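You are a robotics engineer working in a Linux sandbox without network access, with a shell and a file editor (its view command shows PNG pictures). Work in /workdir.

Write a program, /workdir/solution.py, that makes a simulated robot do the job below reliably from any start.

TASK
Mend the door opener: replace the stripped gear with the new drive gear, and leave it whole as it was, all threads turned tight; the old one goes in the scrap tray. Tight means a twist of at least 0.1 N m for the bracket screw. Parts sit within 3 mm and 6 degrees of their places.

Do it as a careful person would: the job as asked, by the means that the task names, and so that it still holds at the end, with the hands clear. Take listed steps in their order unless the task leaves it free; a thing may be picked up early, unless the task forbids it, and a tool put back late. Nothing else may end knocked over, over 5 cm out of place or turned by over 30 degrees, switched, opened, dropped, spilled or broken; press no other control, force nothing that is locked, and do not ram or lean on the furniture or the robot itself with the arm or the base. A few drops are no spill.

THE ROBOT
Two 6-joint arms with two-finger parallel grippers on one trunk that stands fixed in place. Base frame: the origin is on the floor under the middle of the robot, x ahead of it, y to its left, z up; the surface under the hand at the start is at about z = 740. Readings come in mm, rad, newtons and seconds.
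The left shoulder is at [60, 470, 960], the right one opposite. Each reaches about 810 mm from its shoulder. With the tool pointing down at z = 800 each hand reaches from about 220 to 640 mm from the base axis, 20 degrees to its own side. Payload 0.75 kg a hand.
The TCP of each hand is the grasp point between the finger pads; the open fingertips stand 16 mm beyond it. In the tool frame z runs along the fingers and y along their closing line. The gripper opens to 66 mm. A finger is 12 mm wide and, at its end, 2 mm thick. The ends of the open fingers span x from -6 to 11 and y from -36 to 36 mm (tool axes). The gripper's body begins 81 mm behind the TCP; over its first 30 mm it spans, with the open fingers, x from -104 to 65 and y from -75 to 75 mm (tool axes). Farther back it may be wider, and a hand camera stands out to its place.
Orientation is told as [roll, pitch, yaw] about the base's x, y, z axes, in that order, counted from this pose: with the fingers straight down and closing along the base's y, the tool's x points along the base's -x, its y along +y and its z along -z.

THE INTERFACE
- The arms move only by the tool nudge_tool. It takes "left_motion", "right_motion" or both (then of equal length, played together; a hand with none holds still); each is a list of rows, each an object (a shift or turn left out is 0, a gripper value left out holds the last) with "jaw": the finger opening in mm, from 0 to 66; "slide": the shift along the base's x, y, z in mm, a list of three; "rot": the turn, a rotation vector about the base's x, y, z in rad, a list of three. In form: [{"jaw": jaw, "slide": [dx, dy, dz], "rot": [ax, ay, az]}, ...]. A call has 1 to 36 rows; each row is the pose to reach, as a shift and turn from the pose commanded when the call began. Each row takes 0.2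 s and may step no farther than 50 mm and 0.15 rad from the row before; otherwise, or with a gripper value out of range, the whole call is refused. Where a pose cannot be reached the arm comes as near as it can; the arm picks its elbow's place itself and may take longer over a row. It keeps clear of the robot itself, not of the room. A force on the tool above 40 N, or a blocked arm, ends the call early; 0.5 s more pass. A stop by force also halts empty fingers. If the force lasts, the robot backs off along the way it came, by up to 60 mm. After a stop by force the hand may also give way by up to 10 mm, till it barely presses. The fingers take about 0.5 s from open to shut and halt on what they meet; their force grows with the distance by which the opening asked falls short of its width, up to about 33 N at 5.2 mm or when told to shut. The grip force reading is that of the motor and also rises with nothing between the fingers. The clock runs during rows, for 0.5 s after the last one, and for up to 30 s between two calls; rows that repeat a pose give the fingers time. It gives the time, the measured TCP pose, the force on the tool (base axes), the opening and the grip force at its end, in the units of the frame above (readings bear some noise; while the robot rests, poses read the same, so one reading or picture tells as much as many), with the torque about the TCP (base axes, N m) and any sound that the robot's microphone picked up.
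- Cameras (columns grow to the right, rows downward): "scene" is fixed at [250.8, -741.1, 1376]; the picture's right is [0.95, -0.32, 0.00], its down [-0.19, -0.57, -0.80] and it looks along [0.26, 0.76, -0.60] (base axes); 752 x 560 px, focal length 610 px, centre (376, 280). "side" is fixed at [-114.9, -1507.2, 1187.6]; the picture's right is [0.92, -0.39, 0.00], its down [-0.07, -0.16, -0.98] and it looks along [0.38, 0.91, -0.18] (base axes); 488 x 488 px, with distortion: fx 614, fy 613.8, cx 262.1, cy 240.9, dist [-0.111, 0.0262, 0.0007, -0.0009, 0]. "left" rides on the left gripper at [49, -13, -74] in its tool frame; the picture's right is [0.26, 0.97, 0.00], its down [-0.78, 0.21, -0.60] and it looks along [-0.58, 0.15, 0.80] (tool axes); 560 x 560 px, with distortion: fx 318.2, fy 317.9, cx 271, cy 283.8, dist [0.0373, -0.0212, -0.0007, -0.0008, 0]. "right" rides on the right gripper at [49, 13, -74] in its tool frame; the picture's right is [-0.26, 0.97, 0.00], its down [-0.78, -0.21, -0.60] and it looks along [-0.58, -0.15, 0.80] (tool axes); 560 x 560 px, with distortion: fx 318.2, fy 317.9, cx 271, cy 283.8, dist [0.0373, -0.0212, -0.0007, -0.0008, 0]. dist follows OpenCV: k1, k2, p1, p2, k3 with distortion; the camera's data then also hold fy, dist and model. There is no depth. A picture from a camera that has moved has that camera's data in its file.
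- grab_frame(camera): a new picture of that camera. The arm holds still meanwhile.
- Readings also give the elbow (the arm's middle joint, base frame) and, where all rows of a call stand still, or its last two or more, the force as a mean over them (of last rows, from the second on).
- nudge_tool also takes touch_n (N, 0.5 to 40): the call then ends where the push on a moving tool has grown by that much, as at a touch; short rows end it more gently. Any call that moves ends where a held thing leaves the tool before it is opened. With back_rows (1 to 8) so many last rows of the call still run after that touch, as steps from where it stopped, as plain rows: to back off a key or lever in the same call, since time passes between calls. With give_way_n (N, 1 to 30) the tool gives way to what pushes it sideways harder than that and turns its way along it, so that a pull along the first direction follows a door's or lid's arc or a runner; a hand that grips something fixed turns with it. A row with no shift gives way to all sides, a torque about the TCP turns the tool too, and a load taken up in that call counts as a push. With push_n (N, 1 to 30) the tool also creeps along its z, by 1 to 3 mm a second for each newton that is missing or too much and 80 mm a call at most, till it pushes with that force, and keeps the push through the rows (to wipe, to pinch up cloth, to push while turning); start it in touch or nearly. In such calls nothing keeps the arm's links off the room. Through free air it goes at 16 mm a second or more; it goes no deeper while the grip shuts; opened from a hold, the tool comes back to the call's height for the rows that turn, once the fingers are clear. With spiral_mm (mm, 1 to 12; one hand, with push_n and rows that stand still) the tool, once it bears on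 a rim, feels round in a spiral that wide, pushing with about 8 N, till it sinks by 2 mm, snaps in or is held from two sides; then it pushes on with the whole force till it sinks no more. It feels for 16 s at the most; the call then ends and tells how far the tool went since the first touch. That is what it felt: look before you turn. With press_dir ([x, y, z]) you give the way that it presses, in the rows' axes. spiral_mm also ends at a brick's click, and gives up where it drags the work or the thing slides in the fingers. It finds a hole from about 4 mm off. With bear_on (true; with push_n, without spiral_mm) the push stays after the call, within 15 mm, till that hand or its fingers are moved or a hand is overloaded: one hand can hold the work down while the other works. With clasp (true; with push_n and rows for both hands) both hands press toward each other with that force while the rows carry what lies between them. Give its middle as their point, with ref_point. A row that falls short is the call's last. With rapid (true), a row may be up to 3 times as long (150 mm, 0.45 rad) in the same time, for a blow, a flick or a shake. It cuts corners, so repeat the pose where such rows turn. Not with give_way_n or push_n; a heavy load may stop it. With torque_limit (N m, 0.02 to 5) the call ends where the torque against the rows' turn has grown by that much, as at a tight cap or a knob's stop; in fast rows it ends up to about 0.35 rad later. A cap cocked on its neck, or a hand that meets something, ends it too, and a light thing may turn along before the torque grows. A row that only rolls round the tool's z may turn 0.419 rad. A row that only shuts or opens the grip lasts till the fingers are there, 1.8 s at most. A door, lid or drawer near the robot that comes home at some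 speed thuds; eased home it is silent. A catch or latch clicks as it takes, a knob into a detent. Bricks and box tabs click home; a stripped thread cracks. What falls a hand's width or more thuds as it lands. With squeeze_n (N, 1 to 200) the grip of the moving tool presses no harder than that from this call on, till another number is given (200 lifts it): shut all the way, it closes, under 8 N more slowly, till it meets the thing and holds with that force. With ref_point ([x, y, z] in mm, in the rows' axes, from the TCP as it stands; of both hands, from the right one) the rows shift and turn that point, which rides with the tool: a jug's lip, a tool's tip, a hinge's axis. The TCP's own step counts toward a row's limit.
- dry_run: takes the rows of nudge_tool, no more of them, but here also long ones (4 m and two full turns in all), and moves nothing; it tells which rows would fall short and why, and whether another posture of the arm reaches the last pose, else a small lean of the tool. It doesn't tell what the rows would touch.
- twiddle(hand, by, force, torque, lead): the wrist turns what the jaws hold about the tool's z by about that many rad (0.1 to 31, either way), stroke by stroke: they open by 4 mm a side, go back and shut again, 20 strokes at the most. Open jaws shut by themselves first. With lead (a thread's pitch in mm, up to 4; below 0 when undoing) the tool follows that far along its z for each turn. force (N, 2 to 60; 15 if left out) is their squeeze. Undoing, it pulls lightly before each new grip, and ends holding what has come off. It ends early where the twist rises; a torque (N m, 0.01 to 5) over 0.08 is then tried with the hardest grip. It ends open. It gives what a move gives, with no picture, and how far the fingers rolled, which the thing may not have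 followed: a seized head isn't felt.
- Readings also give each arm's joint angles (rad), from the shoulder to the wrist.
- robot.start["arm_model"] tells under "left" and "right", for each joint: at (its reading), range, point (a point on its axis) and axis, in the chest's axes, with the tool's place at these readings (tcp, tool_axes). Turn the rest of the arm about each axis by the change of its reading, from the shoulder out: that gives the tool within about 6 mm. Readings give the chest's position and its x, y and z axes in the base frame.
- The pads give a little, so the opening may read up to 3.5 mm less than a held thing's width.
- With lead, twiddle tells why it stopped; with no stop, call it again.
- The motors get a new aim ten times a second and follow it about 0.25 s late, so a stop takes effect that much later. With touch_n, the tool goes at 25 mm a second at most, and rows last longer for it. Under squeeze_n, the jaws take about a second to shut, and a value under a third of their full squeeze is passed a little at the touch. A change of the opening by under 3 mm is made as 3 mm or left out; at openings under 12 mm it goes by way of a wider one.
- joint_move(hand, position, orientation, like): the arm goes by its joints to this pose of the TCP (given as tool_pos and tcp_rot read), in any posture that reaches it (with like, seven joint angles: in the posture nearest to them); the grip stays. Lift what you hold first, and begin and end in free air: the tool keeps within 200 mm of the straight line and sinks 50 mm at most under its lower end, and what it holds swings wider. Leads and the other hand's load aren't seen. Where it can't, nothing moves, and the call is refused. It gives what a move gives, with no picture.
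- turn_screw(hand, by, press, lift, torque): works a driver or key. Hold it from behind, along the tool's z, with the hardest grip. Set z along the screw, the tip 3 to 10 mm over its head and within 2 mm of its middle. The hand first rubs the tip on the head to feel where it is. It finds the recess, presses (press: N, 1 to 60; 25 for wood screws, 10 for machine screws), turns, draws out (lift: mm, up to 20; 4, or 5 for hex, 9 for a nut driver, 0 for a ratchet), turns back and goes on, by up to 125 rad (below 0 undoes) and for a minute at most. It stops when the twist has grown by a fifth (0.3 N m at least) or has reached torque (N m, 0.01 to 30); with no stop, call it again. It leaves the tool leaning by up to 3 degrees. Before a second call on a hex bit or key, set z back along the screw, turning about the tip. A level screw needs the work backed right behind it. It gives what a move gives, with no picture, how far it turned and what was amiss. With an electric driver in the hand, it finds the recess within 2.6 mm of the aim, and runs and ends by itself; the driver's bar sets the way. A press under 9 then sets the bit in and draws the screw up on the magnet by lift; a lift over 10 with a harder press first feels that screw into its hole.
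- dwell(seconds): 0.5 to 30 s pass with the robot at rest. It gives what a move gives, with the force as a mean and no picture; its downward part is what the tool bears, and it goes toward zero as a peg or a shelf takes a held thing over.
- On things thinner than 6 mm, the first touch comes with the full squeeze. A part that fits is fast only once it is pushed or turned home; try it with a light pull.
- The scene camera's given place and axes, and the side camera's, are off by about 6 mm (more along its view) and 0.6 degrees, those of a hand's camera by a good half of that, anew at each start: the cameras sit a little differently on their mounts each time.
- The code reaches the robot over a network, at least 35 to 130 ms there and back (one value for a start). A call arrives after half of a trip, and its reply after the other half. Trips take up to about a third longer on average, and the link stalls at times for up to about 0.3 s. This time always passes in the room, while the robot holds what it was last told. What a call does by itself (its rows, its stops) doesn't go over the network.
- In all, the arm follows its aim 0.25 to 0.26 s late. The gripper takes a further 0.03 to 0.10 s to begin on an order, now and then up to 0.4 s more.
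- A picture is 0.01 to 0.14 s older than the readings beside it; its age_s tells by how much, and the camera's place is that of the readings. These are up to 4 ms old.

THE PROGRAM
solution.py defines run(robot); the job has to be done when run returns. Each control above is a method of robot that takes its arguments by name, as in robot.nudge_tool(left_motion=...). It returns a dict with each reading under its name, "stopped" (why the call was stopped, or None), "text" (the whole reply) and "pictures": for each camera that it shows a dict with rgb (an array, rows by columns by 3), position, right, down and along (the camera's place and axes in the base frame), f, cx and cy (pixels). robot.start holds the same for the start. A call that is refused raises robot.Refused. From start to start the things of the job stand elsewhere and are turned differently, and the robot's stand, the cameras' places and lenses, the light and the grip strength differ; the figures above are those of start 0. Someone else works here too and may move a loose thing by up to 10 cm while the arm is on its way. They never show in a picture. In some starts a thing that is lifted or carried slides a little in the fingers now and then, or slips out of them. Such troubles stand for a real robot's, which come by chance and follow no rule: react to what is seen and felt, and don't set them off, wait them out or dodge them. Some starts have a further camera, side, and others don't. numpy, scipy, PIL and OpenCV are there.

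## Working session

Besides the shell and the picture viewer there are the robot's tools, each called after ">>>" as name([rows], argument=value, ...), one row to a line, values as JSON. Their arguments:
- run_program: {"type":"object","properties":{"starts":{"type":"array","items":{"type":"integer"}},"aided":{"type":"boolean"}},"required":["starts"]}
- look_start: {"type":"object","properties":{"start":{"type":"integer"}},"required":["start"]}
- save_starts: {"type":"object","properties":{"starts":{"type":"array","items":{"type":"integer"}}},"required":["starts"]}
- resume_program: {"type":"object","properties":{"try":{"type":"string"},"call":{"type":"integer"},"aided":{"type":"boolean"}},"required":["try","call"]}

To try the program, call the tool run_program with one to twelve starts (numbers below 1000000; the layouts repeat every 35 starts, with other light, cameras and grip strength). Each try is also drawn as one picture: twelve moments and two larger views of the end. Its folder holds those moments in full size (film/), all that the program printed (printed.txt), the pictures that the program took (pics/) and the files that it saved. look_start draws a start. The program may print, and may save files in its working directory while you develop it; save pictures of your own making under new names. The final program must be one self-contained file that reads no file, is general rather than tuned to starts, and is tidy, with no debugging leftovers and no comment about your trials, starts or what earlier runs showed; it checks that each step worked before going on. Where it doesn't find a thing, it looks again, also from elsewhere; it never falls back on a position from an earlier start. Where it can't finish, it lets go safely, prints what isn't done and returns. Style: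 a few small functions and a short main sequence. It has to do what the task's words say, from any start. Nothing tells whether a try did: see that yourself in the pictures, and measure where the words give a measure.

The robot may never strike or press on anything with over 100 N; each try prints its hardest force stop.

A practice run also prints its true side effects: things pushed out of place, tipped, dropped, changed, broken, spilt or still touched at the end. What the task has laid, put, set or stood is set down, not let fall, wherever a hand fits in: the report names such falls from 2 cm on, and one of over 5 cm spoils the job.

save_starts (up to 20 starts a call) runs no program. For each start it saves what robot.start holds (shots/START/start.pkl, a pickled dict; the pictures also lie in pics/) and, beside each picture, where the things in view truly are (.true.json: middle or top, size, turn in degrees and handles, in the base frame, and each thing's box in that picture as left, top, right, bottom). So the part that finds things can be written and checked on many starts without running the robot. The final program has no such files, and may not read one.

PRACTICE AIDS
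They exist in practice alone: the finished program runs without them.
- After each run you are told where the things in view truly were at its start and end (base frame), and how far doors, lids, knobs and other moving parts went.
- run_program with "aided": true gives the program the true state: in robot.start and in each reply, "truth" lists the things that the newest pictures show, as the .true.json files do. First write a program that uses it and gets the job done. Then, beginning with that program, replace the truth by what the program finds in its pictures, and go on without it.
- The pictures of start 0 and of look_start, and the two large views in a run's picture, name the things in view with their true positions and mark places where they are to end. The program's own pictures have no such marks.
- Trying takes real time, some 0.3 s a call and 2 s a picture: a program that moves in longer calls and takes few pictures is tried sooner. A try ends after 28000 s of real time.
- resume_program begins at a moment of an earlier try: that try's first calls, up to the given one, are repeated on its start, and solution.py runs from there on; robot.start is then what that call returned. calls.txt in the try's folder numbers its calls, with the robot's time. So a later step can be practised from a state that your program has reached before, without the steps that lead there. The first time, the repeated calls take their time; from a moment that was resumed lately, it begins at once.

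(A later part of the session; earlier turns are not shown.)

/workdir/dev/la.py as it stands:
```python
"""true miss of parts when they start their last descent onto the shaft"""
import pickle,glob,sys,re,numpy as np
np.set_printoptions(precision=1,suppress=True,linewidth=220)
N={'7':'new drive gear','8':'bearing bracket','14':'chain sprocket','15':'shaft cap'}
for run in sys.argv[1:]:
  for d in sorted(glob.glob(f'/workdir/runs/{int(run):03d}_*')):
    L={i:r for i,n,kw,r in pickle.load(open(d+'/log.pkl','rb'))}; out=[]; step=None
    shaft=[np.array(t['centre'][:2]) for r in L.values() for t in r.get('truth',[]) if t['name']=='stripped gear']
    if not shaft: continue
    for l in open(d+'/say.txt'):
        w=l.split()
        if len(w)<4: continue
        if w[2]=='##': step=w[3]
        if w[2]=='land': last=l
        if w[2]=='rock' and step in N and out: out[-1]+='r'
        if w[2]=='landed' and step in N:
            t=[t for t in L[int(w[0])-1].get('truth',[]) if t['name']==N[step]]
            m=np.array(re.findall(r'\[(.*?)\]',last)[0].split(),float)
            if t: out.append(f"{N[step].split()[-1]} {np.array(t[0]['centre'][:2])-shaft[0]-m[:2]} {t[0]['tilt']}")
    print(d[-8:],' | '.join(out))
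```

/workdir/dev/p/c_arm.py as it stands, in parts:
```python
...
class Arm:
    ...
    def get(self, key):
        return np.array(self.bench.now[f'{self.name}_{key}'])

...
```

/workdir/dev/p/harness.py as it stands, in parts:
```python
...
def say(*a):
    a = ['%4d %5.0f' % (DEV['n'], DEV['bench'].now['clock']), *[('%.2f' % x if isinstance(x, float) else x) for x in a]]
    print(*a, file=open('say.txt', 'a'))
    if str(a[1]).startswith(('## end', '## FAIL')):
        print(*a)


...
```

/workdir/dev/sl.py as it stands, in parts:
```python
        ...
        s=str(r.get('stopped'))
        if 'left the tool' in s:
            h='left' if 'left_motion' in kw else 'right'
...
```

>>> run_program(starts=[2,4,5,6,8,9,10,12,13,14,15,16], aided=true)

```text
start 2: the program ran to its end; ended at 1161 s after 704 calls; force stops 0; side effects: none; picture: runs/057_start2/film.png
truly, at the start (base frame, mm): new drive gear middle [603.0, 124.0, 755.0], turned 151.0 degrees; bearing bracket middle [450.0, 60.0, 818.0], turned -90.0 degrees; chain sprocket middle [450.0, 60.0, 833.0], turned -90.0 degrees; bracket screw middle [450.0, 118.0, 811.0], turned -90.0 degrees; bracket screw middle [450.0, 2.0, 811.0], turned -90.0 degrees; shaft cap middle [450.0, 60.0, 851.0], turned -90.0 degrees; stripped gear middle [450.0, 60.0, 789.0], turned -90.0 degrees; scrap tray inside top [627.0, -147.0, 744.0], turned 11.0 degrees; cross screwdriver middle [332.0, -287.0, 848.0], turned -124.0 degrees; screw block middle [346.0, -225.0, 775.0], turned -106.0 degrees; scrap tray middle [627.0, -147.0, 754.0], turned -79.0 degrees
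truly, at the end (base frame, mm): new drive gear middle [450.0, 60.0, 789.0], turned 92.0 degrees; bearing bracket middle [450.0, 61.0, 818.0], turned -89.0 degrees; chain sprocket middle [450.0, 60.0, 833.0], turned -88.0 degrees; bracket screw middle [450.0, 118.0, 811.0], turned -134.0 degrees; bracket screw middle [450.0, 2.0, 811.0], turned -111.0 degrees; shaft cap middle [450.0, 60.0, 851.0], turned -86.0 degrees; stripped gear middle [636.0, -151.0, 759.0], turned -112.0 degrees; scrap tray inside top [627.0, -147.0, 744.0], turned 11.0 degrees; cross screwdriver middle [331.0, -287.0, 848.0], turned -100.0 degrees; screw block middle [347.0, -225.0, 775.0], turned -106.0 degrees
 704  1161 ## end 17 cpu 29.74

start 4: the program ran to its end; ended at 1297 s after 789 calls; force stops 1, the hardest at 40 N; side effects: none; picture: runs/057_start4/film.png
truly, at the start (base frame, mm): new drive gear middle [366.0, 326.0, 755.0], turned 27.0 degrees; bearing bracket middle [350.0, 60.0, 818.0], turned -90.0 degrees; chain sprocket middle [350.0, 60.0, 833.0], turned -90.0 degrees; bracket screw middle [350.0, 118.0, 811.0], turned -90.0 degrees; bracket screw middle [350.0, 2.0, 811.0], turned -90.0 degrees; shaft cap middle [350.0, 60.0, 851.0], turned -90.0 degrees; stripped gear middle [350.0, 60.0, 789.0], turned -90.0 degrees; scrap tray inside top [466.0, -116.0, 744.0], turned 13.0 degrees; cross screwdriver middle [315.0, -286.0, 848.0], turned -118.0 degrees; screw block middle [323.0, -224.0, 775.0], turned -100.0 degrees; scrap tray middle [466.0, -116.0, 754.0], turned -77.0 degrees
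truly, at the end (base frame, mm): new drive gear middle [350.0, 60.0, 789.0], turned -1.0 degrees; bearing bracket middle [350.0, 60.0, 818.0], turned -91.0 degrees; chain sprocket middle [350.0, 60.0, 833.0], turned -89.0 degrees; bracket screw middle [350.0, 118.0, 811.0], turned -82.0 degrees; bracket screw middle [350.0, 2.0, 811.0], turned -45.0 degrees; shaft cap middle [350.0, 60.0, 851.0], turned -54.0 degrees; stripped gear middle [471.0, -113.0, 759.0], turned -127.0 degrees; scrap tray inside top [467.0, -116.0, 744.0], turned 13.0 degrees; cross screwdriver middle [308.0, -286.0, 848.0], turned -50.0 degrees; screw block middle [323.0, -224.0, 775.0], turned -100.0 degrees
 789  1296 ## end 17 cpu 41.40

start 5: the program ran to its end; ended at 1367 s after 838 calls; force stops 0; side effects: none; picture: runs/057_start5/film.png
truly, at the start (base frame, mm): new drive gear middle [399.0, 272.0, 755.0], turned -113.0 degrees; bearing bracket middle [400.0, -40.0, 818.0], turned -90.0 degrees; chain sprocket middle [400.0, -40.0, 833.0], turned -90.0 degrees; bracket screw middle [400.0, 18.0, 811.0], turned -90.0 degrees; bracket screw middle [400.0, -98.0, 811.0], turned -90.0 degrees; shaft cap middle [400.0, -40.0, 851.0], turned -90.0 degrees; stripped gear middle [400.0, -40.0, 789.0], turned -90.0 degrees; scrap tray inside top [538.0, -281.0, 744.0], turned -7.0 degrees; cross screwdriver middle [424.0, -335.0, 848.0], turned -105.0 degrees; screw block middle [418.0, -272.0, 775.0], turned -87.0 degrees; scrap tray middle [538.0, -281.0, 754.0], turned -97.0 degrees
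truly, at the end (base frame, mm): new drive gear middle [400.0, -41.0, 789.0], turned -119.0 degrees; bearing bracket middle [400.0, -40.0, 818.0], turned -91.0 degrees; chain sprocket middle [400.0, -40.0, 833.0], turned -91.0 degrees; bracket screw middle [400.0, 18.0, 811.0], turned -171.0 degrees; bracket screw middle [400.0, -98.0, 811.0], turned -119.0 degrees; shaft cap middle [400.0, -40.0, 851.0], turned -91.0 degrees; stripped gear middle [550.0, -281.0, 759.0], turned -172.0 degrees; scrap tray inside top [539.0, -281.0, 744.0], turned -7.0 degrees; cross screwdriver middle [420.0, -339.0, 848.0], turned -5.0 degrees; screw block middle [418.0, -272.0, 775.0], turned -87.0 degrees; scrap tray middle [539.0, -281.0, 754.0], turned -97.0 degrees
 838  1367 ## end 17 cpu 36.97

start 6: the program ran to its end; ended at 1398 s after 847 calls; force stops 0; side effects: none; picture: runs/057_start6/film.png
truly, at the start (base frame, mm): new drive gear middle [635.0, 357.0, 755.0], turned 88.0 degrees; bearing bracket middle [400.0, 10.0, 818.0], turned -90.0 degrees; chain sprocket middle [400.0, 10.0, 833.0], turned -90.0 degrees; bracket screw middle [400.0, 68.0, 811.0], turned -90.0 degrees; bracket screw middle [400.0, -48.0, 811.0], turned -90.0 degrees; shaft cap middle [400.0, 10.0, 851.0], turned -90.0 degrees; stripped gear middle [400.0, 10.0, 789.0], turned -90.0 degrees; scrap tray inside top [520.0, -204.0, 744.0], turned 21.0 degrees; cross screwdriver middle [294.0, -321.0, 848.0], turned -114.0 degrees; screw block middle [299.0, -258.0, 775.0], turned -96.0 degrees; scrap tray middle [520.0, -204.0, 754.0], turned -69.0 degrees; leaflet middle [719.0, -56.0, 873.0], turned -87.0 degrees
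truly, at the end (base frame, mm): new drive gear middle [400.0, 10.0, 789.0], turned 11.0 degrees; bearing bracket middle [400.0, 10.0, 818.0], turned -89.0 degrees; chain sprocket middle [400.0, 10.0, 833.0], turned -90.0 degrees; bracket screw middle [400.0, 68.0, 811.0], turned -129.0 degrees; bracket screw middle [400.0, -48.0, 811.0], turned -98.0 degrees; shaft cap middle [400.0, 10.0, 851.0], turned -89.0 degrees; stripped gear middle [528.0, -203.0, 759.0], turned -164.0 degrees; scrap tray inside top [520.0, -203.0, 744.0], turned 21.0 degrees; cross screwdriver middle [295.0, -324.0, 848.0], turned -158.0 degrees; screw block middle [298.0, -258.0, 775.0], turned -97.0 degrees; scrap tray middle [520.0, -203.0, 754.0], turned -69.0 degrees
 847  1398 ## end 17 cpu 41.49

start 8: the program ran to its end; ended at 711 s after 472 calls; force stops 0; side effects: opn bridge is still touched; picture: runs/057_start8/film.png
truly, at the start (base frame, mm): new drive gear middle [526.0, 341.0, 755.0], turned 95.0 degrees; bearing bracket middle [450.0, 60.0, 818.0], turned -90.0 degrees; chain sprocket middle [450.0, 60.0, 833.0], turned -90.0 degrees; bracket screw middle [450.0, 118.0, 811.0], turned -90.0 degrees; bracket screw middle [450.0, 2.0, 811.0], turned -90.0 degrees; shaft cap middle [450.0, 60.0, 851.0], turned -90.0 degrees; stripped gear middle [450.0, 60.0, 789.0], turned -90.0 degrees; scrap tray inside top [589.0, -158.0, 744.0], turned -20.0 degrees; cross screwdriver middle [340.0, -227.0, 848.0], turned -121.0 degrees; screw block middle [351.0, -165.0, 775.0], turned -103.0 degrees; scrap tray middle [589.0, -158.0, 754.0], turned -110.0 degrees
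truly, at the end (base frame, mm): new drive gear middle [526.0, 341.0, 755.0], turned 95.0 degrees; bearing bracket middle [336.0, 388.0, 1037.0], turned 0.0 degrees; chain sprocket middle [302.0, 165.0, 748.0], turned -95.0 degrees; bracket screw middle [286.0, 388.0, 1004.0], turned 41.0 degrees; bracket screw middle [391.0, 388.0, 1056.0], turned 52.0 degrees; shaft cap middle [336.0, 58.0, 748.0], turned -100.0 degrees; stripped gear middle [450.0, 60.0, 789.0], turned -90.0 degrees; scrap tray inside top [589.0, -158.0, 744.0], turned -20.0 degrees; cross screwdriver middle [340.0, -227.0, 848.0], turned -121.0 degrees; screw block middle [351.0, -165.0, 775.0], turned -103.0 degrees
<run_path>.Failed: the sprocket is not where it was
 472   710 ## FAILED in 5

start 9: the program ran to its end; ended at 1254 s after 732 calls; force stops 0; side effects: none; picture: runs/057_start9/film.png
truly, at the start (base frame, mm): new drive gear middle [350.0, 224.0, 755.0], turned -66.0 degrees; bearing bracket middle [400.0, -40.0, 818.0], turned -90.0 degrees; chain sprocket middle [400.0, -40.0, 833.0], turned -90.0 degrees; bracket screw middle [400.0, 18.0, 811.0], turned -90.0 degrees; bracket screw middle [400.0, -98.0, 811.0], turned -90.0 degrees; shaft cap middle [400.0, -40.0, 851.0], turned -90.0 degrees; stripped gear middle [400.0, -40.0, 789.0], turned -90.0 degrees; scrap tray inside top [476.0, -228.0, 744.0], turned -8.0 degrees; cross screwdriver middle [318.0, -344.0, 848.0], turned -108.0 degrees; screw block middle [315.0, -280.0, 775.0], turned -90.0 degrees; scrap tray middle [476.0, -228.0, 754.0], turned -98.0 degrees
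truly, at the end (base frame, mm): new drive gear middle [400.0, -40.0, 789.0], turned -121.0 degrees; bearing bracket middle [401.0, -40.0, 818.0], turned -89.0 degrees; chain sprocket middle [400.0, -40.0, 833.0], turned -90.0 degrees; bracket screw middle [400.0, 18.0, 811.0], turned -143.0 degrees; bracket screw middle [400.0, -98.0, 811.0], turned -118.0 degrees; shaft cap middle [400.0, -40.0, 851.0], turned -92.0 degrees; stripped gear middle [480.0, -229.0, 759.0], turned -153.0 degrees; scrap tray inside top [476.0, -228.0, 744.0], turned -8.0 degrees; cross screwdriver middle [312.0, -345.0, 848.0], turned -38.0 degrees; screw block middle [315.0, -280.0, 775.0], turned -90.0 degrees; scrap tray middle [476.0, -228.0, 754.0], turned -98.0 degrees
 732  1254 ## end 17 cpu 29.90

start 10: the program ran to its end; ended at 1210 s after 726 calls; force stops 0; side effects: none; picture: runs/057_start10/film.png
truly, at the start (base frame, mm): new drive gear middle [523.0, 304.0, 755.0], turned 75.0 degrees; bearing bracket middle [400.0, 10.0, 818.0], turned -90.0 degrees; chain sprocket middle [400.0, 10.0, 833.0], turned -90.0 degrees; bracket screw middle [400.0, 68.0, 811.0], turned -90.0 degrees; bracket screw middle [400.0, -48.0, 811.0], turned -90.0 degrees; shaft cap middle [400.0, 10.0, 851.0], turned -90.0 degrees; stripped gear middle [400.0, 10.0, 789.0], turned -90.0 degrees; scrap tray inside top [634.0, -214.0, 744.0], turned -9.0 degrees; cross screwdriver middle [335.0, -335.0, 848.0], turned -112.0 degrees; screw block middle [337.0, -271.0, 775.0], turned -94.0 degrees; scrap tray middle [634.0, -214.0, 754.0], turned -99.0 degrees
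truly, at the end (base frame, mm): new drive gear middle [400.0, 9.0, 789.0], turned 1.0 degrees; bearing bracket middle [400.0, 10.0, 818.0], turned -90.0 degrees; chain sprocket middle [400.0, 9.0, 833.0], turned -90.0 degrees; bracket screw middle [400.0, 68.0, 811.0], turned -115.0 degrees; bracket screw middle [400.0, -48.0, 811.0], turned -116.0 degrees; shaft cap middle [400.0, 10.0, 851.0], turned -89.0 degrees; stripped gear middle [641.0, -210.0, 759.0], turned -120.0 degrees; scrap tray inside top [634.0, -214.0, 744.0], turned -9.0 degrees; cross screwdriver middle [333.0, -336.0, 848.0], turned -38.0 degrees; screw block middle [340.0, -271.0, 775.0], turned -92.0 degrees
 726  1210 ## end 17 cpu 32.94

start 12: the program ran to its end; ended at 1128 s after 648 calls; force stops 0; side effects: none; picture: runs/057_start12/film.png
truly, at the start (base frame, mm): new drive gear middle [508.0, 221.0, 755.0], turned 101.0 degrees; bearing bracket middle [350.0, 60.0, 818.0], turned -90.0 degrees; chain sprocket middle [350.0, 60.0, 833.0], turned -90.0 degrees; bracket screw middle [350.0, 118.0, 811.0], turned -90.0 degrees; bracket screw middle [350.0, 2.0, 811.0], turned -90.0 degrees; shaft cap middle [350.0, 60.0, 851.0], turned -90.0 degrees; stripped gear middle [350.0, 60.0, 789.0], turned -90.0 degrees; scrap tray inside top [496.0, -139.0, 744.0], turned -2.0 degrees; cross screwdriver middle [341.0, -289.0, 848.0], turned -120.0 degrees; screw block middle [352.0, -227.0, 775.0], turned -102.0 degrees; scrap tray middle [496.0, -139.0, 754.0], turned -92.0 degrees; leaflet middle [714.0, 93.0, 873.0], turned -80.0 degrees
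truly, at the end (base frame, mm): new drive gear middle [350.0, 60.0, 789.0], turned 55.0 degrees; bearing bracket middle [350.0, 61.0, 818.0], turned -91.0 degrees; chain sprocket middle [350.0, 60.0, 833.0], turned -92.0 degrees; bracket screw middle [350.0, 118.0, 811.0], turned -125.0 degrees; bracket screw middle [350.0, 2.0, 811.0], turned -115.0 degrees; shaft cap middle [350.0, 60.0, 851.0], turned -92.0 degrees; stripped gear middle [499.0, -143.0, 759.0], turned -115.0 degrees; scrap tray inside top [496.0, -139.0, 744.0], turned -2.0 degrees; cross screwdriver middle [335.0, -289.0, 848.0], turned -52.0 degrees; screw block middle [352.0, -226.0, 775.0], turned -102.0 degrees
 648  1128 ## end 17 cpu 38.82

start 13: the program ran to its end; ended at 1160 s after 703 calls; force stops 0; side effects: none; picture: runs/057_start13/film.png
truly, at the start (base frame, mm): new drive gear middle [551.0, 277.0, 755.0], turned 89.0 degrees; bearing bracket middle [350.0, 60.0, 818.0], turned -90.0 degrees; chain sprocket middle [350.0, 60.0, 833.0], turned -90.0 degrees; bracket screw middle [350.0, 118.0, 811.0], turned -90.0 degrees; bracket screw middle [350.0, 2.0, 811.0], turned -90.0 degrees; shaft cap middle [350.0, 60.0, 851.0], turned -90.0 degrees; stripped gear middle [350.0, 60.0, 789.0], turned -90.0 degrees; scrap tray inside top [476.0, -155.0, 744.0], turned -33.0 degrees; cross screwdriver middle [334.0, -264.0, 848.0], turned -98.0 degrees; screw block middle [320.0, -202.0, 775.0], turned -80.0 degrees; scrap tray middle [476.0, -155.0, 754.0], turned -123.0 degrees; leaflet middle [710.0, -8.0, 873.0], turned -81.0 degrees
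truly, at the end (base frame, mm): new drive gear middle [350.0, 60.0, 789.0], turned 9.0 degrees; bearing bracket middle [349.0, 60.0, 818.0], turned -91.0 degrees; chain sprocket middle [350.0, 60.0, 833.0], turned -91.0 degrees; bracket screw middle [350.0, 118.0, 811.0], turned -111.0 degrees; shaft cap middle [350.0, 60.0, 851.0], turned -56.0 degrees; stripped gear middle [467.0, -158.0, 759.0], turned -133.0 degrees; scrap tray inside top [476.0, -155.0, 744.0], turned -33.0 degrees; cross screwdriver middle [326.0, -268.0, 848.0], turned -21.0 degrees; screw block middle [319.0, -203.0, 775.0], turned -81.0 degrees; scrap tray middle [476.0, -155.0, 754.0], turned -123.0 degrees
 703  1160 ## end 17 cpu 34.17

start 14: the program ran to its end; ended at 1250 s after 814 calls; force stops 0; side effects: opn driver is still touched; picture: runs/057_start14/film.png
truly, at the start (base frame, mm): new drive gear middle [644.0, 134.0, 755.0], turned 132.0 degrees; bearing bracket middle [450.0, 60.0, 818.0], turned -90.0 degrees; chain sprocket middle [450.0, 60.0, 833.0], turned -90.0 degrees; bracket screw middle [450.0, 118.0, 811.0], turned -90.0 degrees; bracket screw middle [450.0, 2.0, 811.0], turned -90.0 degrees; shaft cap middle [450.0, 60.0, 851.0], turned -90.0 degrees; stripped gear middle [450.0, 60.0, 789.0], turned -90.0 degrees; scrap tray inside top [632.0, -132.0, 744.0], turned -12.0 degrees; cross screwdriver middle [331.0, -310.0, 848.0], turned -109.0 degrees; screw block middle [329.0, -247.0, 775.0], turned -91.0 degrees
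truly, at the end (base frame, mm): new drive gear middle [450.0, 60.0, 789.0], turned 135.0 degrees; bearing bracket middle [450.0, 60.0, 818.0], turned -91.0 degrees; chain sprocket middle [316.0, -26.0, 748.0], turned -106.0 degrees; bracket screw middle [450.0, 118.0, 811.0], turned -115.0 degrees; bracket screw middle [450.0, 2.0, 811.0], turned -75.0 degrees; shaft cap middle [341.0, 59.0, 748.0], turned -99.0 degrees; stripped gear middle [640.0, -118.0, 759.0], turned -112.0 degrees; scrap tray inside top [632.0, -132.0, 744.0], turned -12.0 degrees; cross screwdriver middle [449.0, -2.0, 939.0], turned -74.0 degrees; scrap tray middle [632.0, -132.0, 754.0], turned -102.0 degrees; screw block middle [329.0, -247.0, 775.0], turned -91.0 degrees; leaflet middle [833.0, 62.0, 873.0], turned -92.0 degrees
<run_path>.Failed: the right screw does not come tight
 814  1250 ## FAILED in 11

start 15: the program ran to its end; ended at 1260 s after 787 calls; force stops 0; side effects: none; picture: runs/057_start15/film.png
truly, at the start (base frame, mm): new drive gear middle [464.0, 322.0, 755.0], turned -63.0 degrees; bearing bracket middle [400.0, 60.0, 818.0], turned -90.0 degrees; chain sprocket middle [400.0, 60.0, 833.0], turned -90.0 degrees; bracket screw middle [400.0, 118.0, 811.0], turned -90.0 degrees; bracket screw middle [400.0, 2.0, 811.0], turned -90.0 degrees; shaft cap middle [400.0, 60.0, 851.0], turned -90.0 degrees; stripped gear middle [400.0, 60.0, 789.0], turned -90.0 degrees; scrap tray inside top [529.0, -180.0, 744.0], turned 1.0 degrees; cross screwdriver middle [404.0, -317.0, 848.0], turned -94.0 degrees; screw block middle [386.0, -256.0, 775.0], turned -76.0 degrees; scrap tray middle [529.0, -180.0, 754.0], turned -89.0 degrees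; leaflet middle [742.0, -42.0, 873.0], turned -87.0 degrees
truly, at the end (base frame, mm): new drive gear middle [400.0, 60.0, 789.0], turned -93.0 degrees; bearing bracket middle [400.0, 59.0, 818.0], turned -91.0 degrees; chain sprocket middle [400.0, 60.0, 833.0], turned -87.0 degrees; bracket screw middle [400.0, 118.0, 811.0], turned -121.0 degrees; bracket screw middle [400.0, 2.0, 811.0], turned -62.0 degrees; shaft cap middle [400.0, 60.0, 851.0], turned -112.0 degrees; stripped gear middle [534.0, -175.0, 759.0], turned -98.0 degrees; scrap tray inside top [529.0, -180.0, 744.0], turned 1.0 degrees; cross screwdriver middle [408.0, -375.0, 751.0], turned 13.0 degrees; screw block middle [385.0, -255.0, 775.0], turned -75.0 degrees
 787  1260 ## end 17 cpu 35.10

start 16: the program ran to its end; ended at 148 s after 101 calls; force stops 0; side effects: opn sprocket is still touched; picture: runs/057_start16/film.png
truly, at the start (base frame, mm): new drive gear middle [462.0, 263.0, 755.0], turned -57.0 degrees; bearing bracket middle [400.0, 10.0, 818.0], turned -90.0 degrees; chain sprocket middle [400.0, 10.0, 833.0], turned -90.0 degrees; bracket screw middle [400.0, 68.0, 811.0], turned -90.0 degrees; bracket screw middle [400.0, -48.0, 811.0], turned -90.0 degrees; shaft cap middle [400.0, 10.0, 851.0], turned -90.0 degrees; stripped gear middle [400.0, 10.0, 789.0], turned -90.0 degrees; scrap tray inside top [435.0, -196.0, 744.0], turned 2.0 degrees; cross screwdriver middle [327.0, -304.0, 848.0], turned -99.0 degrees; screw block middle [313.0, -242.0, 775.0], turned -81.0 degrees; scrap tray middle [435.0, -196.0, 754.0], turned -88.0 degrees
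truly, at the end (base frame, mm): new drive gear middle [462.0, 263.0, 755.0], turned -57.0 degrees; bearing bracket middle [400.0, 10.0, 818.0], turned -90.0 degrees; chain sprocket middle [25.0, 124.0, 148.0], turned -46.0 degrees; bracket screw middle [400.0, 68.0, 811.0], turned -90.0 degrees; bracket screw middle [400.0, -48.0, 811.0], turned -90.0 degrees; shaft cap middle [289.0, 12.0, 748.0], turned -100.0 degrees; stripped gear middle [400.0, 10.0, 789.0], turned -90.0 degrees; scrap tray inside top [435.0, -196.0, 744.0], turned 2.0 degrees; cross screwdriver middle [327.0, -304.0, 848.0], turned -99.0 degrees; screw block middle [313.0, -242.0, 775.0], turned -81.0 degrees; scrap tray middle [435.0, -196.0, 754.0], turned -88.0 degrees
<run_path>.Failed: the sprocket was not found
 101   148 ## FAILED in 2
```

```bash
cd /workdir/dev; cat > sm.py <<'E'
"""sm.py run : summary of troubles"""
import sys,glob,re,itertools
for r in sys.argv[1:]:
  r,*only=r.split(':')
  for d in sorted(glob.glob(f'/workdir/runs/{int(r):03d}_*')):
    if only and d.split('start')[-1] not in only: continue
    L=open(d+'/say.txt').read().splitlines(); step=''; out=[]; rocks={}; sweeps=0; lost=0
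    for l in L:
        w=l.split()
        if len(w)<3: continue
        if w[2]=='##': step=w[3]
        if w[2]=='rock': rocks[step]=rocks.get(step,0)+1
        if w[2]=='lean': sweeps+=1
        if w[2]=='STOPPED' and 'left the tool' in l and step in ('9','10'): continue
        if w[2]=='MISSED': out.append((step,w[0],' '.join(w[3:])[:60]))
        if w[2]=='STOPPED': out.append((step,w[0],'SLIP' if 'left the tool' in l else 'FORCE' if 'force on' in l else 'STOP '+' '.join(w[3:])[:60]))
        if 'Failed' in w[0] or 'Error' in w[0]: out.append((step,'',l[:120].replace('<run_path>.','')))
    print(d.split('/')[-1],' '.join(L[-1].split()[2:5]),'rocks',' '.join(f'{k}:{v}' for k,v in rocks.items()),'sweeps',sweeps)
    t=[f'[{k[0]}] {g[0][1]} {k[1]}'+(f' x{len(g)}' if len(g)>1 else '') for k,g in ((k,list(g)) for k,g in itertools.groupby(out,lambda o:(o[0],o[2])))]
    t and print('    '+'; '.join(t))
E
python3 sm.py 57; python3 la.py 57
```

```text
057_start10 ## end 17 rocks 1:2 15:1 sweeps 3
057_start12 ## end 17 rocks 14:2 15:1 sweeps 2
057_start13 ## end 17 rocks 7:2 8:2 14:2 15:2 sweeps 2
    [6] 243 the scrap tray has moved
057_start14 ## FAILED in rocks 6:3 7:2 sweeps 6
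    [10] 479 a screw is not in its hole; [11]  Failed: the right screw does not come tight
057_start15 ## end 17 rocks 8:2 14:3 15:1 sweeps 3
    [13] 669 the tip of the screwdriver was not seen
057_start16 ## FAILED in rocks  sweeps 0
    [2] 55 SLIP; [2] 56 the left arm was stopped on its way; [2]  Failed: the sprocket was not found
057_start2 ## end 17 rocks 6:2 7:4 8:1 sweeps 2
057_start4 ## end 17 rocks 6:3 7:1 8:1 14:1 15:1 sweeps 3
    [3] 116 FORCE; [4] 139 SLIP; [14] 694 the sprocket is not where it was; [14] 705 SLIP; [14] 706 the sprocket is not in the hand
057_start5 ## end 17 rocks 6:6 sweeps 4
    [6] 243 the scrap tray has moved; [6] 254 the scrap tray is not where it was; [6] 277 the stripped gear does not go down
057_start6 ## end 17 rocks 5:3 6:1 7:2 8:2 14:3 15:1 sweeps 3
    [9] 419 a screw is not in its hole x2; [10] 532 a screw is not in its hole
057_start8 ## FAILED in rocks 5:1 sweeps 0
    [5] 238 the sprocket is not where it was x7; [5]  Failed: the sprocket is not where it was
057_start9 ## end 17 rocks 7:3 8:1 14:1 15:1 sweeps 2
_start10 gear [-1.8  0.8] 1 | bracket [0.  0.4] 1 | sprocket [-0.1 -0.5] 1 | cap [-0.2 -1. ] 1r
_start12 gear [0.2 0.4] 2 | bracket [ 0. -1.] 3 | sprocket [1.1 0.1] 2rr | cap [ 0.9 -0.8] 2r
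_start13 gear [ 0.2 -1.4] 2rr | bracket [-0.1 -0.9] 2rr | sprocket [ 0.6 -0.8] 1rr | cap [ 1.1 -0.7] 1rr
_start14 gear [-2.9  0.9] 2 | bracket [-0.  -0.3] 1
_start15 gear [ 1.  -1.2] 2 | bracket [ 0.5 -0.9] 3rr | sprocket [ 1.  -1.4] 2rrr | cap [ 0.8 -1.8] 2r
_start16 
7_start2 gear [ 2.2 -2.2] 1rrrr | bracket [ 0.5 -0. ] 1r | sprocket [ 0.  -0.1] 1 | cap [ 0.2 -0. ] 1
7_start4 gear [-0.1 -0.1] 3r | bracket [ 0.2 -1. ] 2r | sprocket [ 1.  -0.1] 1r | cap [ 0.7 -1.1] 2r
7_start5 gear [-0.1  0.4] 2 | bracket [0.  2.5] 1 | sprocket [-0.2  0. ] 0 | cap [0.3 0.1] 2
7_start6 gear [ 0.2 -2.2] 1rr | bracket [ 0.4 -0.9] 2rr | sprocket [ 0.3 -0.6] 1rrr | cap [-0.7 -0.2] 1r
7_start8 
7_start9 gear [-0.3 -2.4] 2rrr | bracket [1.2 0. ] 1r | sprocket [1.1 0.6] 1r | cap [1.1 1. ] 2r
```

```bash
cd /workdir/dev; ls; wc -l p/*.py; cat mp.py; cat p/a_vision.py
```

```text
a.png
b.png
ba0.py
ba1.py
core.py
core_old.py
e1.py
e10.py
e11.py
e12.py
e13.py
e14.py
e15.py
e16.py
e17.py
e18.py
e19.py
e2.py
e20.py
e21.py
e22.py
e3.py
e4.py
e5.py
e6.py
e7.py
e8.py
e9.py
ed.py
f0.py
f1.py
f2.py
fits.pkl
fs.py
harness.py
hist.py
k1.py
k2.py
kin.py
la.py
last.py
lg.py
mk.py
mp.py
nt.py
p
p_050
p_052
plot.py
s1.png
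s2.png
s3.png
sid.py
sl.py
sm.py
sw.py
t1.py
t2.py
t3.py
t4.py
t5.py
t6.py
t7.py
t8.py
t9.py
tl.sh
tool.py
tr.py
util.py
v2.py
vis.py
vw.py
x.py
x1.py
x2.py
x20.py
x21.py
xlib.py
  299 p/a_vision.py
   91 p/b_things.py
  320 p/c_arm.py
  118 p/d_bench.py
   75 p/e_move.py
  139 p/f_carry.py
   69 p/g_screws.py
  150 p/h_driver.py
   95 p/harness.py
   60 p/y_main.py
 1416 total
"""mp.py [last=N] [from=RUN:START:STEP|cCALL] [x=extra] [final]"""
import zlib,sys,pickle,base64,glob,re
o=dict(a.split('=') if '=' in a else (a,1) for a in sys.argv[1:]); state=None
src='\n\n'.join(open(f).read().rstrip('\n')+'\n' for f in sorted(glob.glob('/workdir/dev/p/[a-y]_*.py')))
if 'final' in o:
    src=''.join(l for l in src.splitlines(True) if not l.rstrip().endswith('#D'))+'\n\n'+open('/workdir/dev/p/z_run.py').read()
else:
    if 'from' in o:
        r,st,k=o['from'].split(':'); d=glob.glob(f'/workdir/runs/{int(r):03d}_start{st}')[0]
        n,s=[(n,s) for n,s in pickle.load(open(d+'/states.pkl','rb')).items() if (n==int(k[1:]) if k[0]=='c' else pickle.loads(zlib.decompress(s))[0]==int(k))][0]
        state=base64.b64encode(s if k[0]!='c' and 'step' not in o else zlib.compress(pickle.dumps((int(o.get('step',-1)),*pickle.loads(zlib.decompress(s))[1:])))).decode(); print('resume',d.split('/')[-1],'call',n)
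    if 'x' in o: src+='\n\n'+open(f"/workdir/dev/{o['x']}.py").read()
    src+=open('/workdir/dev/p/harness.py').read()+f"\nSTATE = {state!r}\nLAST = {o.get('last',99)}\n"
open(o.get('out','/workdir/solution.py'),'w').write(src); compile(src,'s','exec')
"""Replace the stripped drive gear of the door opener.

Lengths are in mm, angles in rad, poses are 4 x 4 matrices in the base frame.
"""
import copy
import itertools

import cv2
import numpy as np
from numpy.linalg import inv, norm
from scipy.spatial.transform import Rotation

TABLE = 740
UP = np.array([0., 0, 1])
DOWN = np.diag([-1., 1., -1.])


class Failed(Exception):
    """A step did not work."""


class Missed(Failed):
    """An attempt went wrong in a way that another one may mend."""


class Stuck(Missed):
    """A part does not come off the shaft."""


# ---------------------------------------------------------------- poses

def turn(v):
    return Rotation.from_rotvec(v).as_matrix()


def turn_of(R):
    return Rotation.from_matrix(R).as_rotvec()


def pose(p=(0, 0, 0), R=np.eye(3)):
    T = np.eye(4)
    T[:3, :3], T[:3, 3] = R, p
    return T


def apply(T, P):
    return np.asarray(P, float) @ T[:3, :3].T + T[:3, 3]


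def gap_to(A, B):
    """The shift and turn that take pose A to pose B."""
    return np.r_[B[:3, 3] - A[:3, 3], turn_of(B[:3, :3] @ A[:3, :3].T)]


def moved(T, d):
    return pose(T[:3, 3] + d[:3], turn(d[3:]) @ T[:3, :3])


def raised(T, dz):
    return pose(UP * dz) @ T


def heading(v):
    return np.arctan2(v[1], v[0])


def lean(T):
    return np.arccos(min(abs(T[2, 2]), 1))


def level(p, yaw=0.):
    return pose(p, turn(UP * yaw))


def flat(T):
    return level(T[:3, 3], heading(T[:, 0]))


def pointing(yaw, tilt=0.):
    """Axes of a hand that points down, tilted toward the heading yaw."""
    return turn(UP * yaw) @ turn([0, -tilt, 0]) @ DOWN


def first(option):
    return option[0]


def spread(*sigma):
    return np.diag(np.square(np.array(sigma, float)))


# ---------------------------------------------------------------- pictures

MAP = np.stack(np.meshgrid(np.arange(150, 800, 2.), np.arange(-700, 700, 2.)), -1)


class View:
    """A picture (red, green, blue, and how far it is from dark grey) with the pose of its camera."""

    def __init__(self, picture, T=None):
        rgb = np.asarray(picture['rgb'], np.float32)
        self.rgb = np.dstack([rgb, 1.5 * rgb.max(2) - rgb.min(2)])
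        self.img = cv2.GaussianBlur(self.rgb, (0, 0), .8)
        self.f = np.array([picture['f'], picture.get('fy', picture['f'])])
        self.c = np.array([picture['cx'], picture['cy']]) - .5
        self.dist = np.array(picture.get('dist', np.zeros(5)), float)
        axes = turn(turn_of(np.array([picture['right'], picture['down'], picture['along']]).T))
        self.T = pose(picture['position'], axes) if T is None else T
        self.hidden = np.zeros(self.rgb.shape[:2], np.uint8)

    def coarser(self, p, grain):
        """This view with pixels of at least grain mm at the point p."""
        size = min(round(len(self.rgb) * norm(p - self.T[:3, 3]) / self.f[0] / grain), len(self.rgb))
        view, k = copy.copy(self), size / len(self.rgb)
        view.rgb, view.hidden = (cv2.resize(a, None, fx=k, fy=k, interpolation=cv2.INTER_AREA)
                                 for a in (self.rgb, self.hidden))
        view.img, view.f, view.c = cv2.GaussianBlur(view.rgb, (0, 0), 1.), self.f * k, (self.c + .5) * k - .5
        return view

    def project(self, P):
        q = (P - self.T[:3, 3]) @ self.T[:3, :3]
        x, y = np.moveaxis(q[..., :2] / np.maximum(q[..., 2:], 1.), -1, 0)
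        k1, k2, p1, p2, _ = self.dist
        r = np.minimum(x * x + y * y, 2.)
        g = 1 + k1 * r + k2 * r * r
        return self.c + self.f * np.stack([x * g + 2 * p1 * x * y + p2 * (r + 2 * x * x),
                                           y * g + 2 * p2 * x * y + p1 * (r + 2 * y * y)], -1)

    def ray(self, u):
        K = np.array([[self.f[0], 0, self.c[0]], [0, self.f[1], self.c[1]], [0, 0, 1]])
        d = self.T[:3, :3] @ np.r_[cv2.undistortPoints(np.array([[u]], float), K, self.dist).ravel(), 1]
        return d / norm(d)

    def colour(self, u):
        m = np.asarray(u, np.float32)
        return cv2.remap(self.img, m[..., 0], m[..., 1], cv2.INTER_LINEAR, borderMode=cv2.BORDER_REPLICATE)

    def shows(self, u):
        h, w = self.hidden.shape
        x, y = np.clip(u[..., 0], 0, w - 1).astype(int), np.clip(u[..., 1], 0, h - 1).astype(int)
        return (x > 2) & (x < w - 3) & (y > 2) & (y < h - 3) & (self.hidden[y, x] == 0)

    def without(self, P):
        """This view with all that lies behind the points P left out."""
        view, hull = copy.copy(self), cv2.convexHull(np.clip(self.project(P), -3000, 3000).astype(np.int32))
        view.hidden = cv2.polylines(cv2.fillConvexPoly(self.hidden.copy(), hull, 1), [hull], True, 1, 9)
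        return view

    def plan(self, z):
        """Red, green and blue on the map's cells at the height z; zero where nothing is seen."""
        u = self.project(np.dstack([MAP, np.full(MAP.shape[:2], z)]))
        return np.moveaxis(self.colour(u)[..., :3] * self.shows(u)[..., None], -1, 0)

    def patches(self, colour, z, size, bridge=6):
        """Level poses of the patches of a colour that measure about size at the height z."""
        mask = cv2.morphologyEx(colour(*self.plan(z)).astype(np.uint8), cv2.MORPH_OPEN, np.ones((3, 3)))
        mask = cv2.morphologyEx(mask, cv2.MORPH_CLOSE, np.ones((bridge // 2, bridge // 2)))
        for contour in cv2.findContours(mask, cv2.RETR_EXTERNAL, cv2.CHAIN_APPROX_SIMPLE)[0]:
            middle, sides, angle = cv2.minAreaRect(MAP[contour[:, 0, 1], contour[:, 0, 0]].astype(np.float32))
            ratio = np.sort(sides) / np.sort(size)
            if ratio.min() > .55 and ratio.max() < 1.9:
                yield level([*middle, z], np.radians(angle + 90 * (sides[0] > sides[1])))


def red(r, g, b):
    return r > 2.1 * g + 5


def blue(r, g, b):
    return b > 1.25 * r + 8


def yellow(r, g, b):
    return (g > .76 * r) & (b < .55 * g) & (r > 80)


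def brown(r, g, b):
    return (r > 1.15 * g) & (r < 1.9 * g) & (g > 1.1 * b) & (r > 35)


def white(r, g, b):
    return (b > .55 * r) & (b > 1.7 * np.median(b[brown(r, g, b)]))


def grey(r, g, b):
    return (r < 1.25 * b) & (b < 1.25 * r) & ~white(r, g, b)


# ---------------------------------------------------------------- outlines
# One row for each sample of an edge: point, tangent, outward direction, the colour that the inside
# has more of, and the height of the wall below the edge.

BLUE, RED, WOOD, PALE = np.array([[-1, 0, 1, 0], [1, -1, 0, 0], [.8, .4, -.7, 0], [.7, .5, -.4, 0]])
WHITE, LIGHT, DARK = np.array([[0, .3, .7, 0], [.33, .33, .33, 0], [0, 0, 0, -1]])


def line(a, b, out, cue, wall=0., step=5.):
    a, b = np.array(a, float), np.array(b, float)
    n = max(2, int(norm(b - a) / step))
    return np.hstack([a + np.outer((np.arange(n) + .5) / n, b - a),
                      np.tile(np.r_[(b - a) / norm(b - a), out, cue, wall], (n, 1))])


def ring(r, z, cue, wall=0., n=24, at=(0, 0)):
    a = np.arange(n) * 2 * np.pi / n
    out = np.stack([np.cos(a), np.sin(a), 0 * a], 1)
    return np.hstack([out * r + [*at, z], np.cross(UP, out), out, np.tile(np.r_[cue, wall], (n, 1))])


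def turned(*profile):
    """Points on a round body, from pairs of radius and height."""
    return np.vstack([ring(r, z, LIGHT, n=12)[:, :3] for r, z in profile])


def oblong(x, y, z, cue, wall=0., corner=0., step=5.):
    return np.vstack([line((s * x, corner - y, z), (s * x, y - corner, z), (s, 0, 0), cue, wall, step) for s in (-1, 1)]
                     + [line((corner - x, s * y, z), (x - corner, s * y, z), (0, s, 0), cue, wall, step) for s in (-1, 1)])


def toothed(root, tip, count, z, cue, wall):
    a = (np.arange(count)[:, None] + [-.375, -.15, .15, .375]).ravel() * 2 * np.pi / count
    P = np.c_[np.c_[np.cos(a), np.sin(a)] * np.tile([root, tip, tip, root], count)[:, None], np.full(len(a), z)]
    return np.vstack([line(p, q, np.cross(q - p, UP) / norm(q - p), cue, wall) for p, q in zip(P, np.roll(P, -1, 0))])


def placed(E, T):
    return np.hstack([apply(T, E[:, :3]), E[:, 3:6] @ T[:3, :3].T, E[:, 6:9] @ T[:3, :3].T, E[:, 9:]])


def lay(view, E, T):
    """The points of the outline E that bound it in this view, their pixels and outward normals."""
    P = E[:, :3].copy()
    P[:, 2] -= E[:, 13] * (np.sum((apply(inv(T), view.T[:3, 3]) - P) * E[:, 6:9], 1) > 0)
    u, along, out = (view.project(apply(T, P + d)) for d in (0, E[:, 3:6] * .1, E[:, 6:9] * .1))
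    n = (along - u)[:, ::-1] * [1, -1]
    return P, u, n * (np.sign(np.sum(n * (out - u), 1)) / (norm(n, axis=1) + 1e-9))[:, None]


def match(view, E, u, n, reach, least):
    """How far along its normal each sample meets a fitting edge, and how clear that is."""
    d = np.arange(-reach - 2, reach + 2.01, .5)
    probe = u[:, None] + d[:, None] * n[:, None]
    side = (n[:, ::-1] * [1, -1])[:, None]
    c = sum(np.einsum('ndk,nk->nd', view.colour(probe + k * side), E[:, 9:13]) for k in (-1.5, 0, 1.5)) / 3
    s = (c[:, :-6] - c[:, 6:]) * view.shows(probe[:, 3:-3])
    a, b, c, d = s[:, :-2], s[:, 1:-1], s[:, 2:], d[4:-4]
    peak = (b >= a) & (b >= c) & (a > 0) & (c > 0) & (b > least)
    best = np.arange(len(s)), np.argmax(peak * b * np.exp(-.35 * (d / reach) ** 2), 1)
    a, b, c = a[best], b[best], c[best]
    return d[best[1]] + .25 * (a - c) / np.minimum(a - 2 * b + c, -1e-6), peak[best] * np.minimum(b / (3 * least), 1)


def fit(view, E, expected, pivot, doubt, guess=None, reaches=(10, 7, 5, 3, 2, 2), least=7):
    """Fit an outline's pose to a view. Gives the pose, the share that matches, and the doubt left."""
    T = expected if guess is None else guess
    local, prior = apply(inv(expected), pivot), inv(doubt)
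    for reach in reaches:
        P, u, n = lay(view, E, T)
        seen = view.shows(u)
        if seen.sum() < max(6, .15 * len(E)):
            return expected, 0., doubt
        P, u, n = P[seen], u[seen], n[seen]
        off, w = match(view, E[seen], u, n, reach, least)
        goal = u + off[:, None] * n
        for scale in (reach / 2, reach / 3, reach / 4):
            X, c = apply(T, P), apply(T, local)
            u = view.project(X)
            r = np.sum((goal - u) * n, 1)
            g = np.stack([np.sum((view.project(X + e * .1) - u) * n, 1) * 10 for e in np.eye(3)], 1)
            J, W = np.hstack([g, np.cross(X - c, g)]), .5 * w / (1 + (r / max(scale, .6)) ** 2) ** 2
            H = J.T @ (J * W[:, None]) + prior
            d = np.linalg.solve(H, J.T @ (W * r) - prior @ np.r_[c - pivot, gap_to(expected, T)[3:]])
            T = pose(c + d[:3], turn(d[3:])) @ pose(-c) @ T
    return T, np.average((w > 0) & (abs(r) < 1.2), weights=1 / (((n @ n.T) ** 8).sum(1) + 10)), inv(H)


def sweep(view, E, T, span, step=3, count=3):
    """The likeliest poses among those that T gives when it is swung about the camera."""
    _, u, n = lay(view, E, T)
    seen = view.shows(u)
    if seen.sum() < 6:
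        return [T]
    g = np.arange(-span, span + 1, step)
    shifts = np.stack(np.meshgrid(g, g), -1).reshape(-1, 1, 2)
    at = u + shifts
    s = np.einsum('snk,nk->sn', view.colour(at - 4 * n) - view.colour(at + 4 * n), E[:, 9:13])
    score = (np.clip(s, -15, 40) * view.shows(at) / (((n @ n.T) ** 8 * seen).sum(1) + 10)).sum(1)
    middle, eye, poses = u[seen].mean(0), view.T[:3, 3], []
    for _ in range(count):
        best = shifts[np.argmax(score), 0]
        score[norm(shifts[:, 0] - best, axis=1) < 9] = -np.inf
        poses.append(pose(eye, turn(np.cross(view.ray(middle), view.ray(middle + best)))) @ pose(-eye) @ T)
    return poses


def best_fit(fits):
    return max(fits, key=lambda f: f[1], default=(None, 0.))
```

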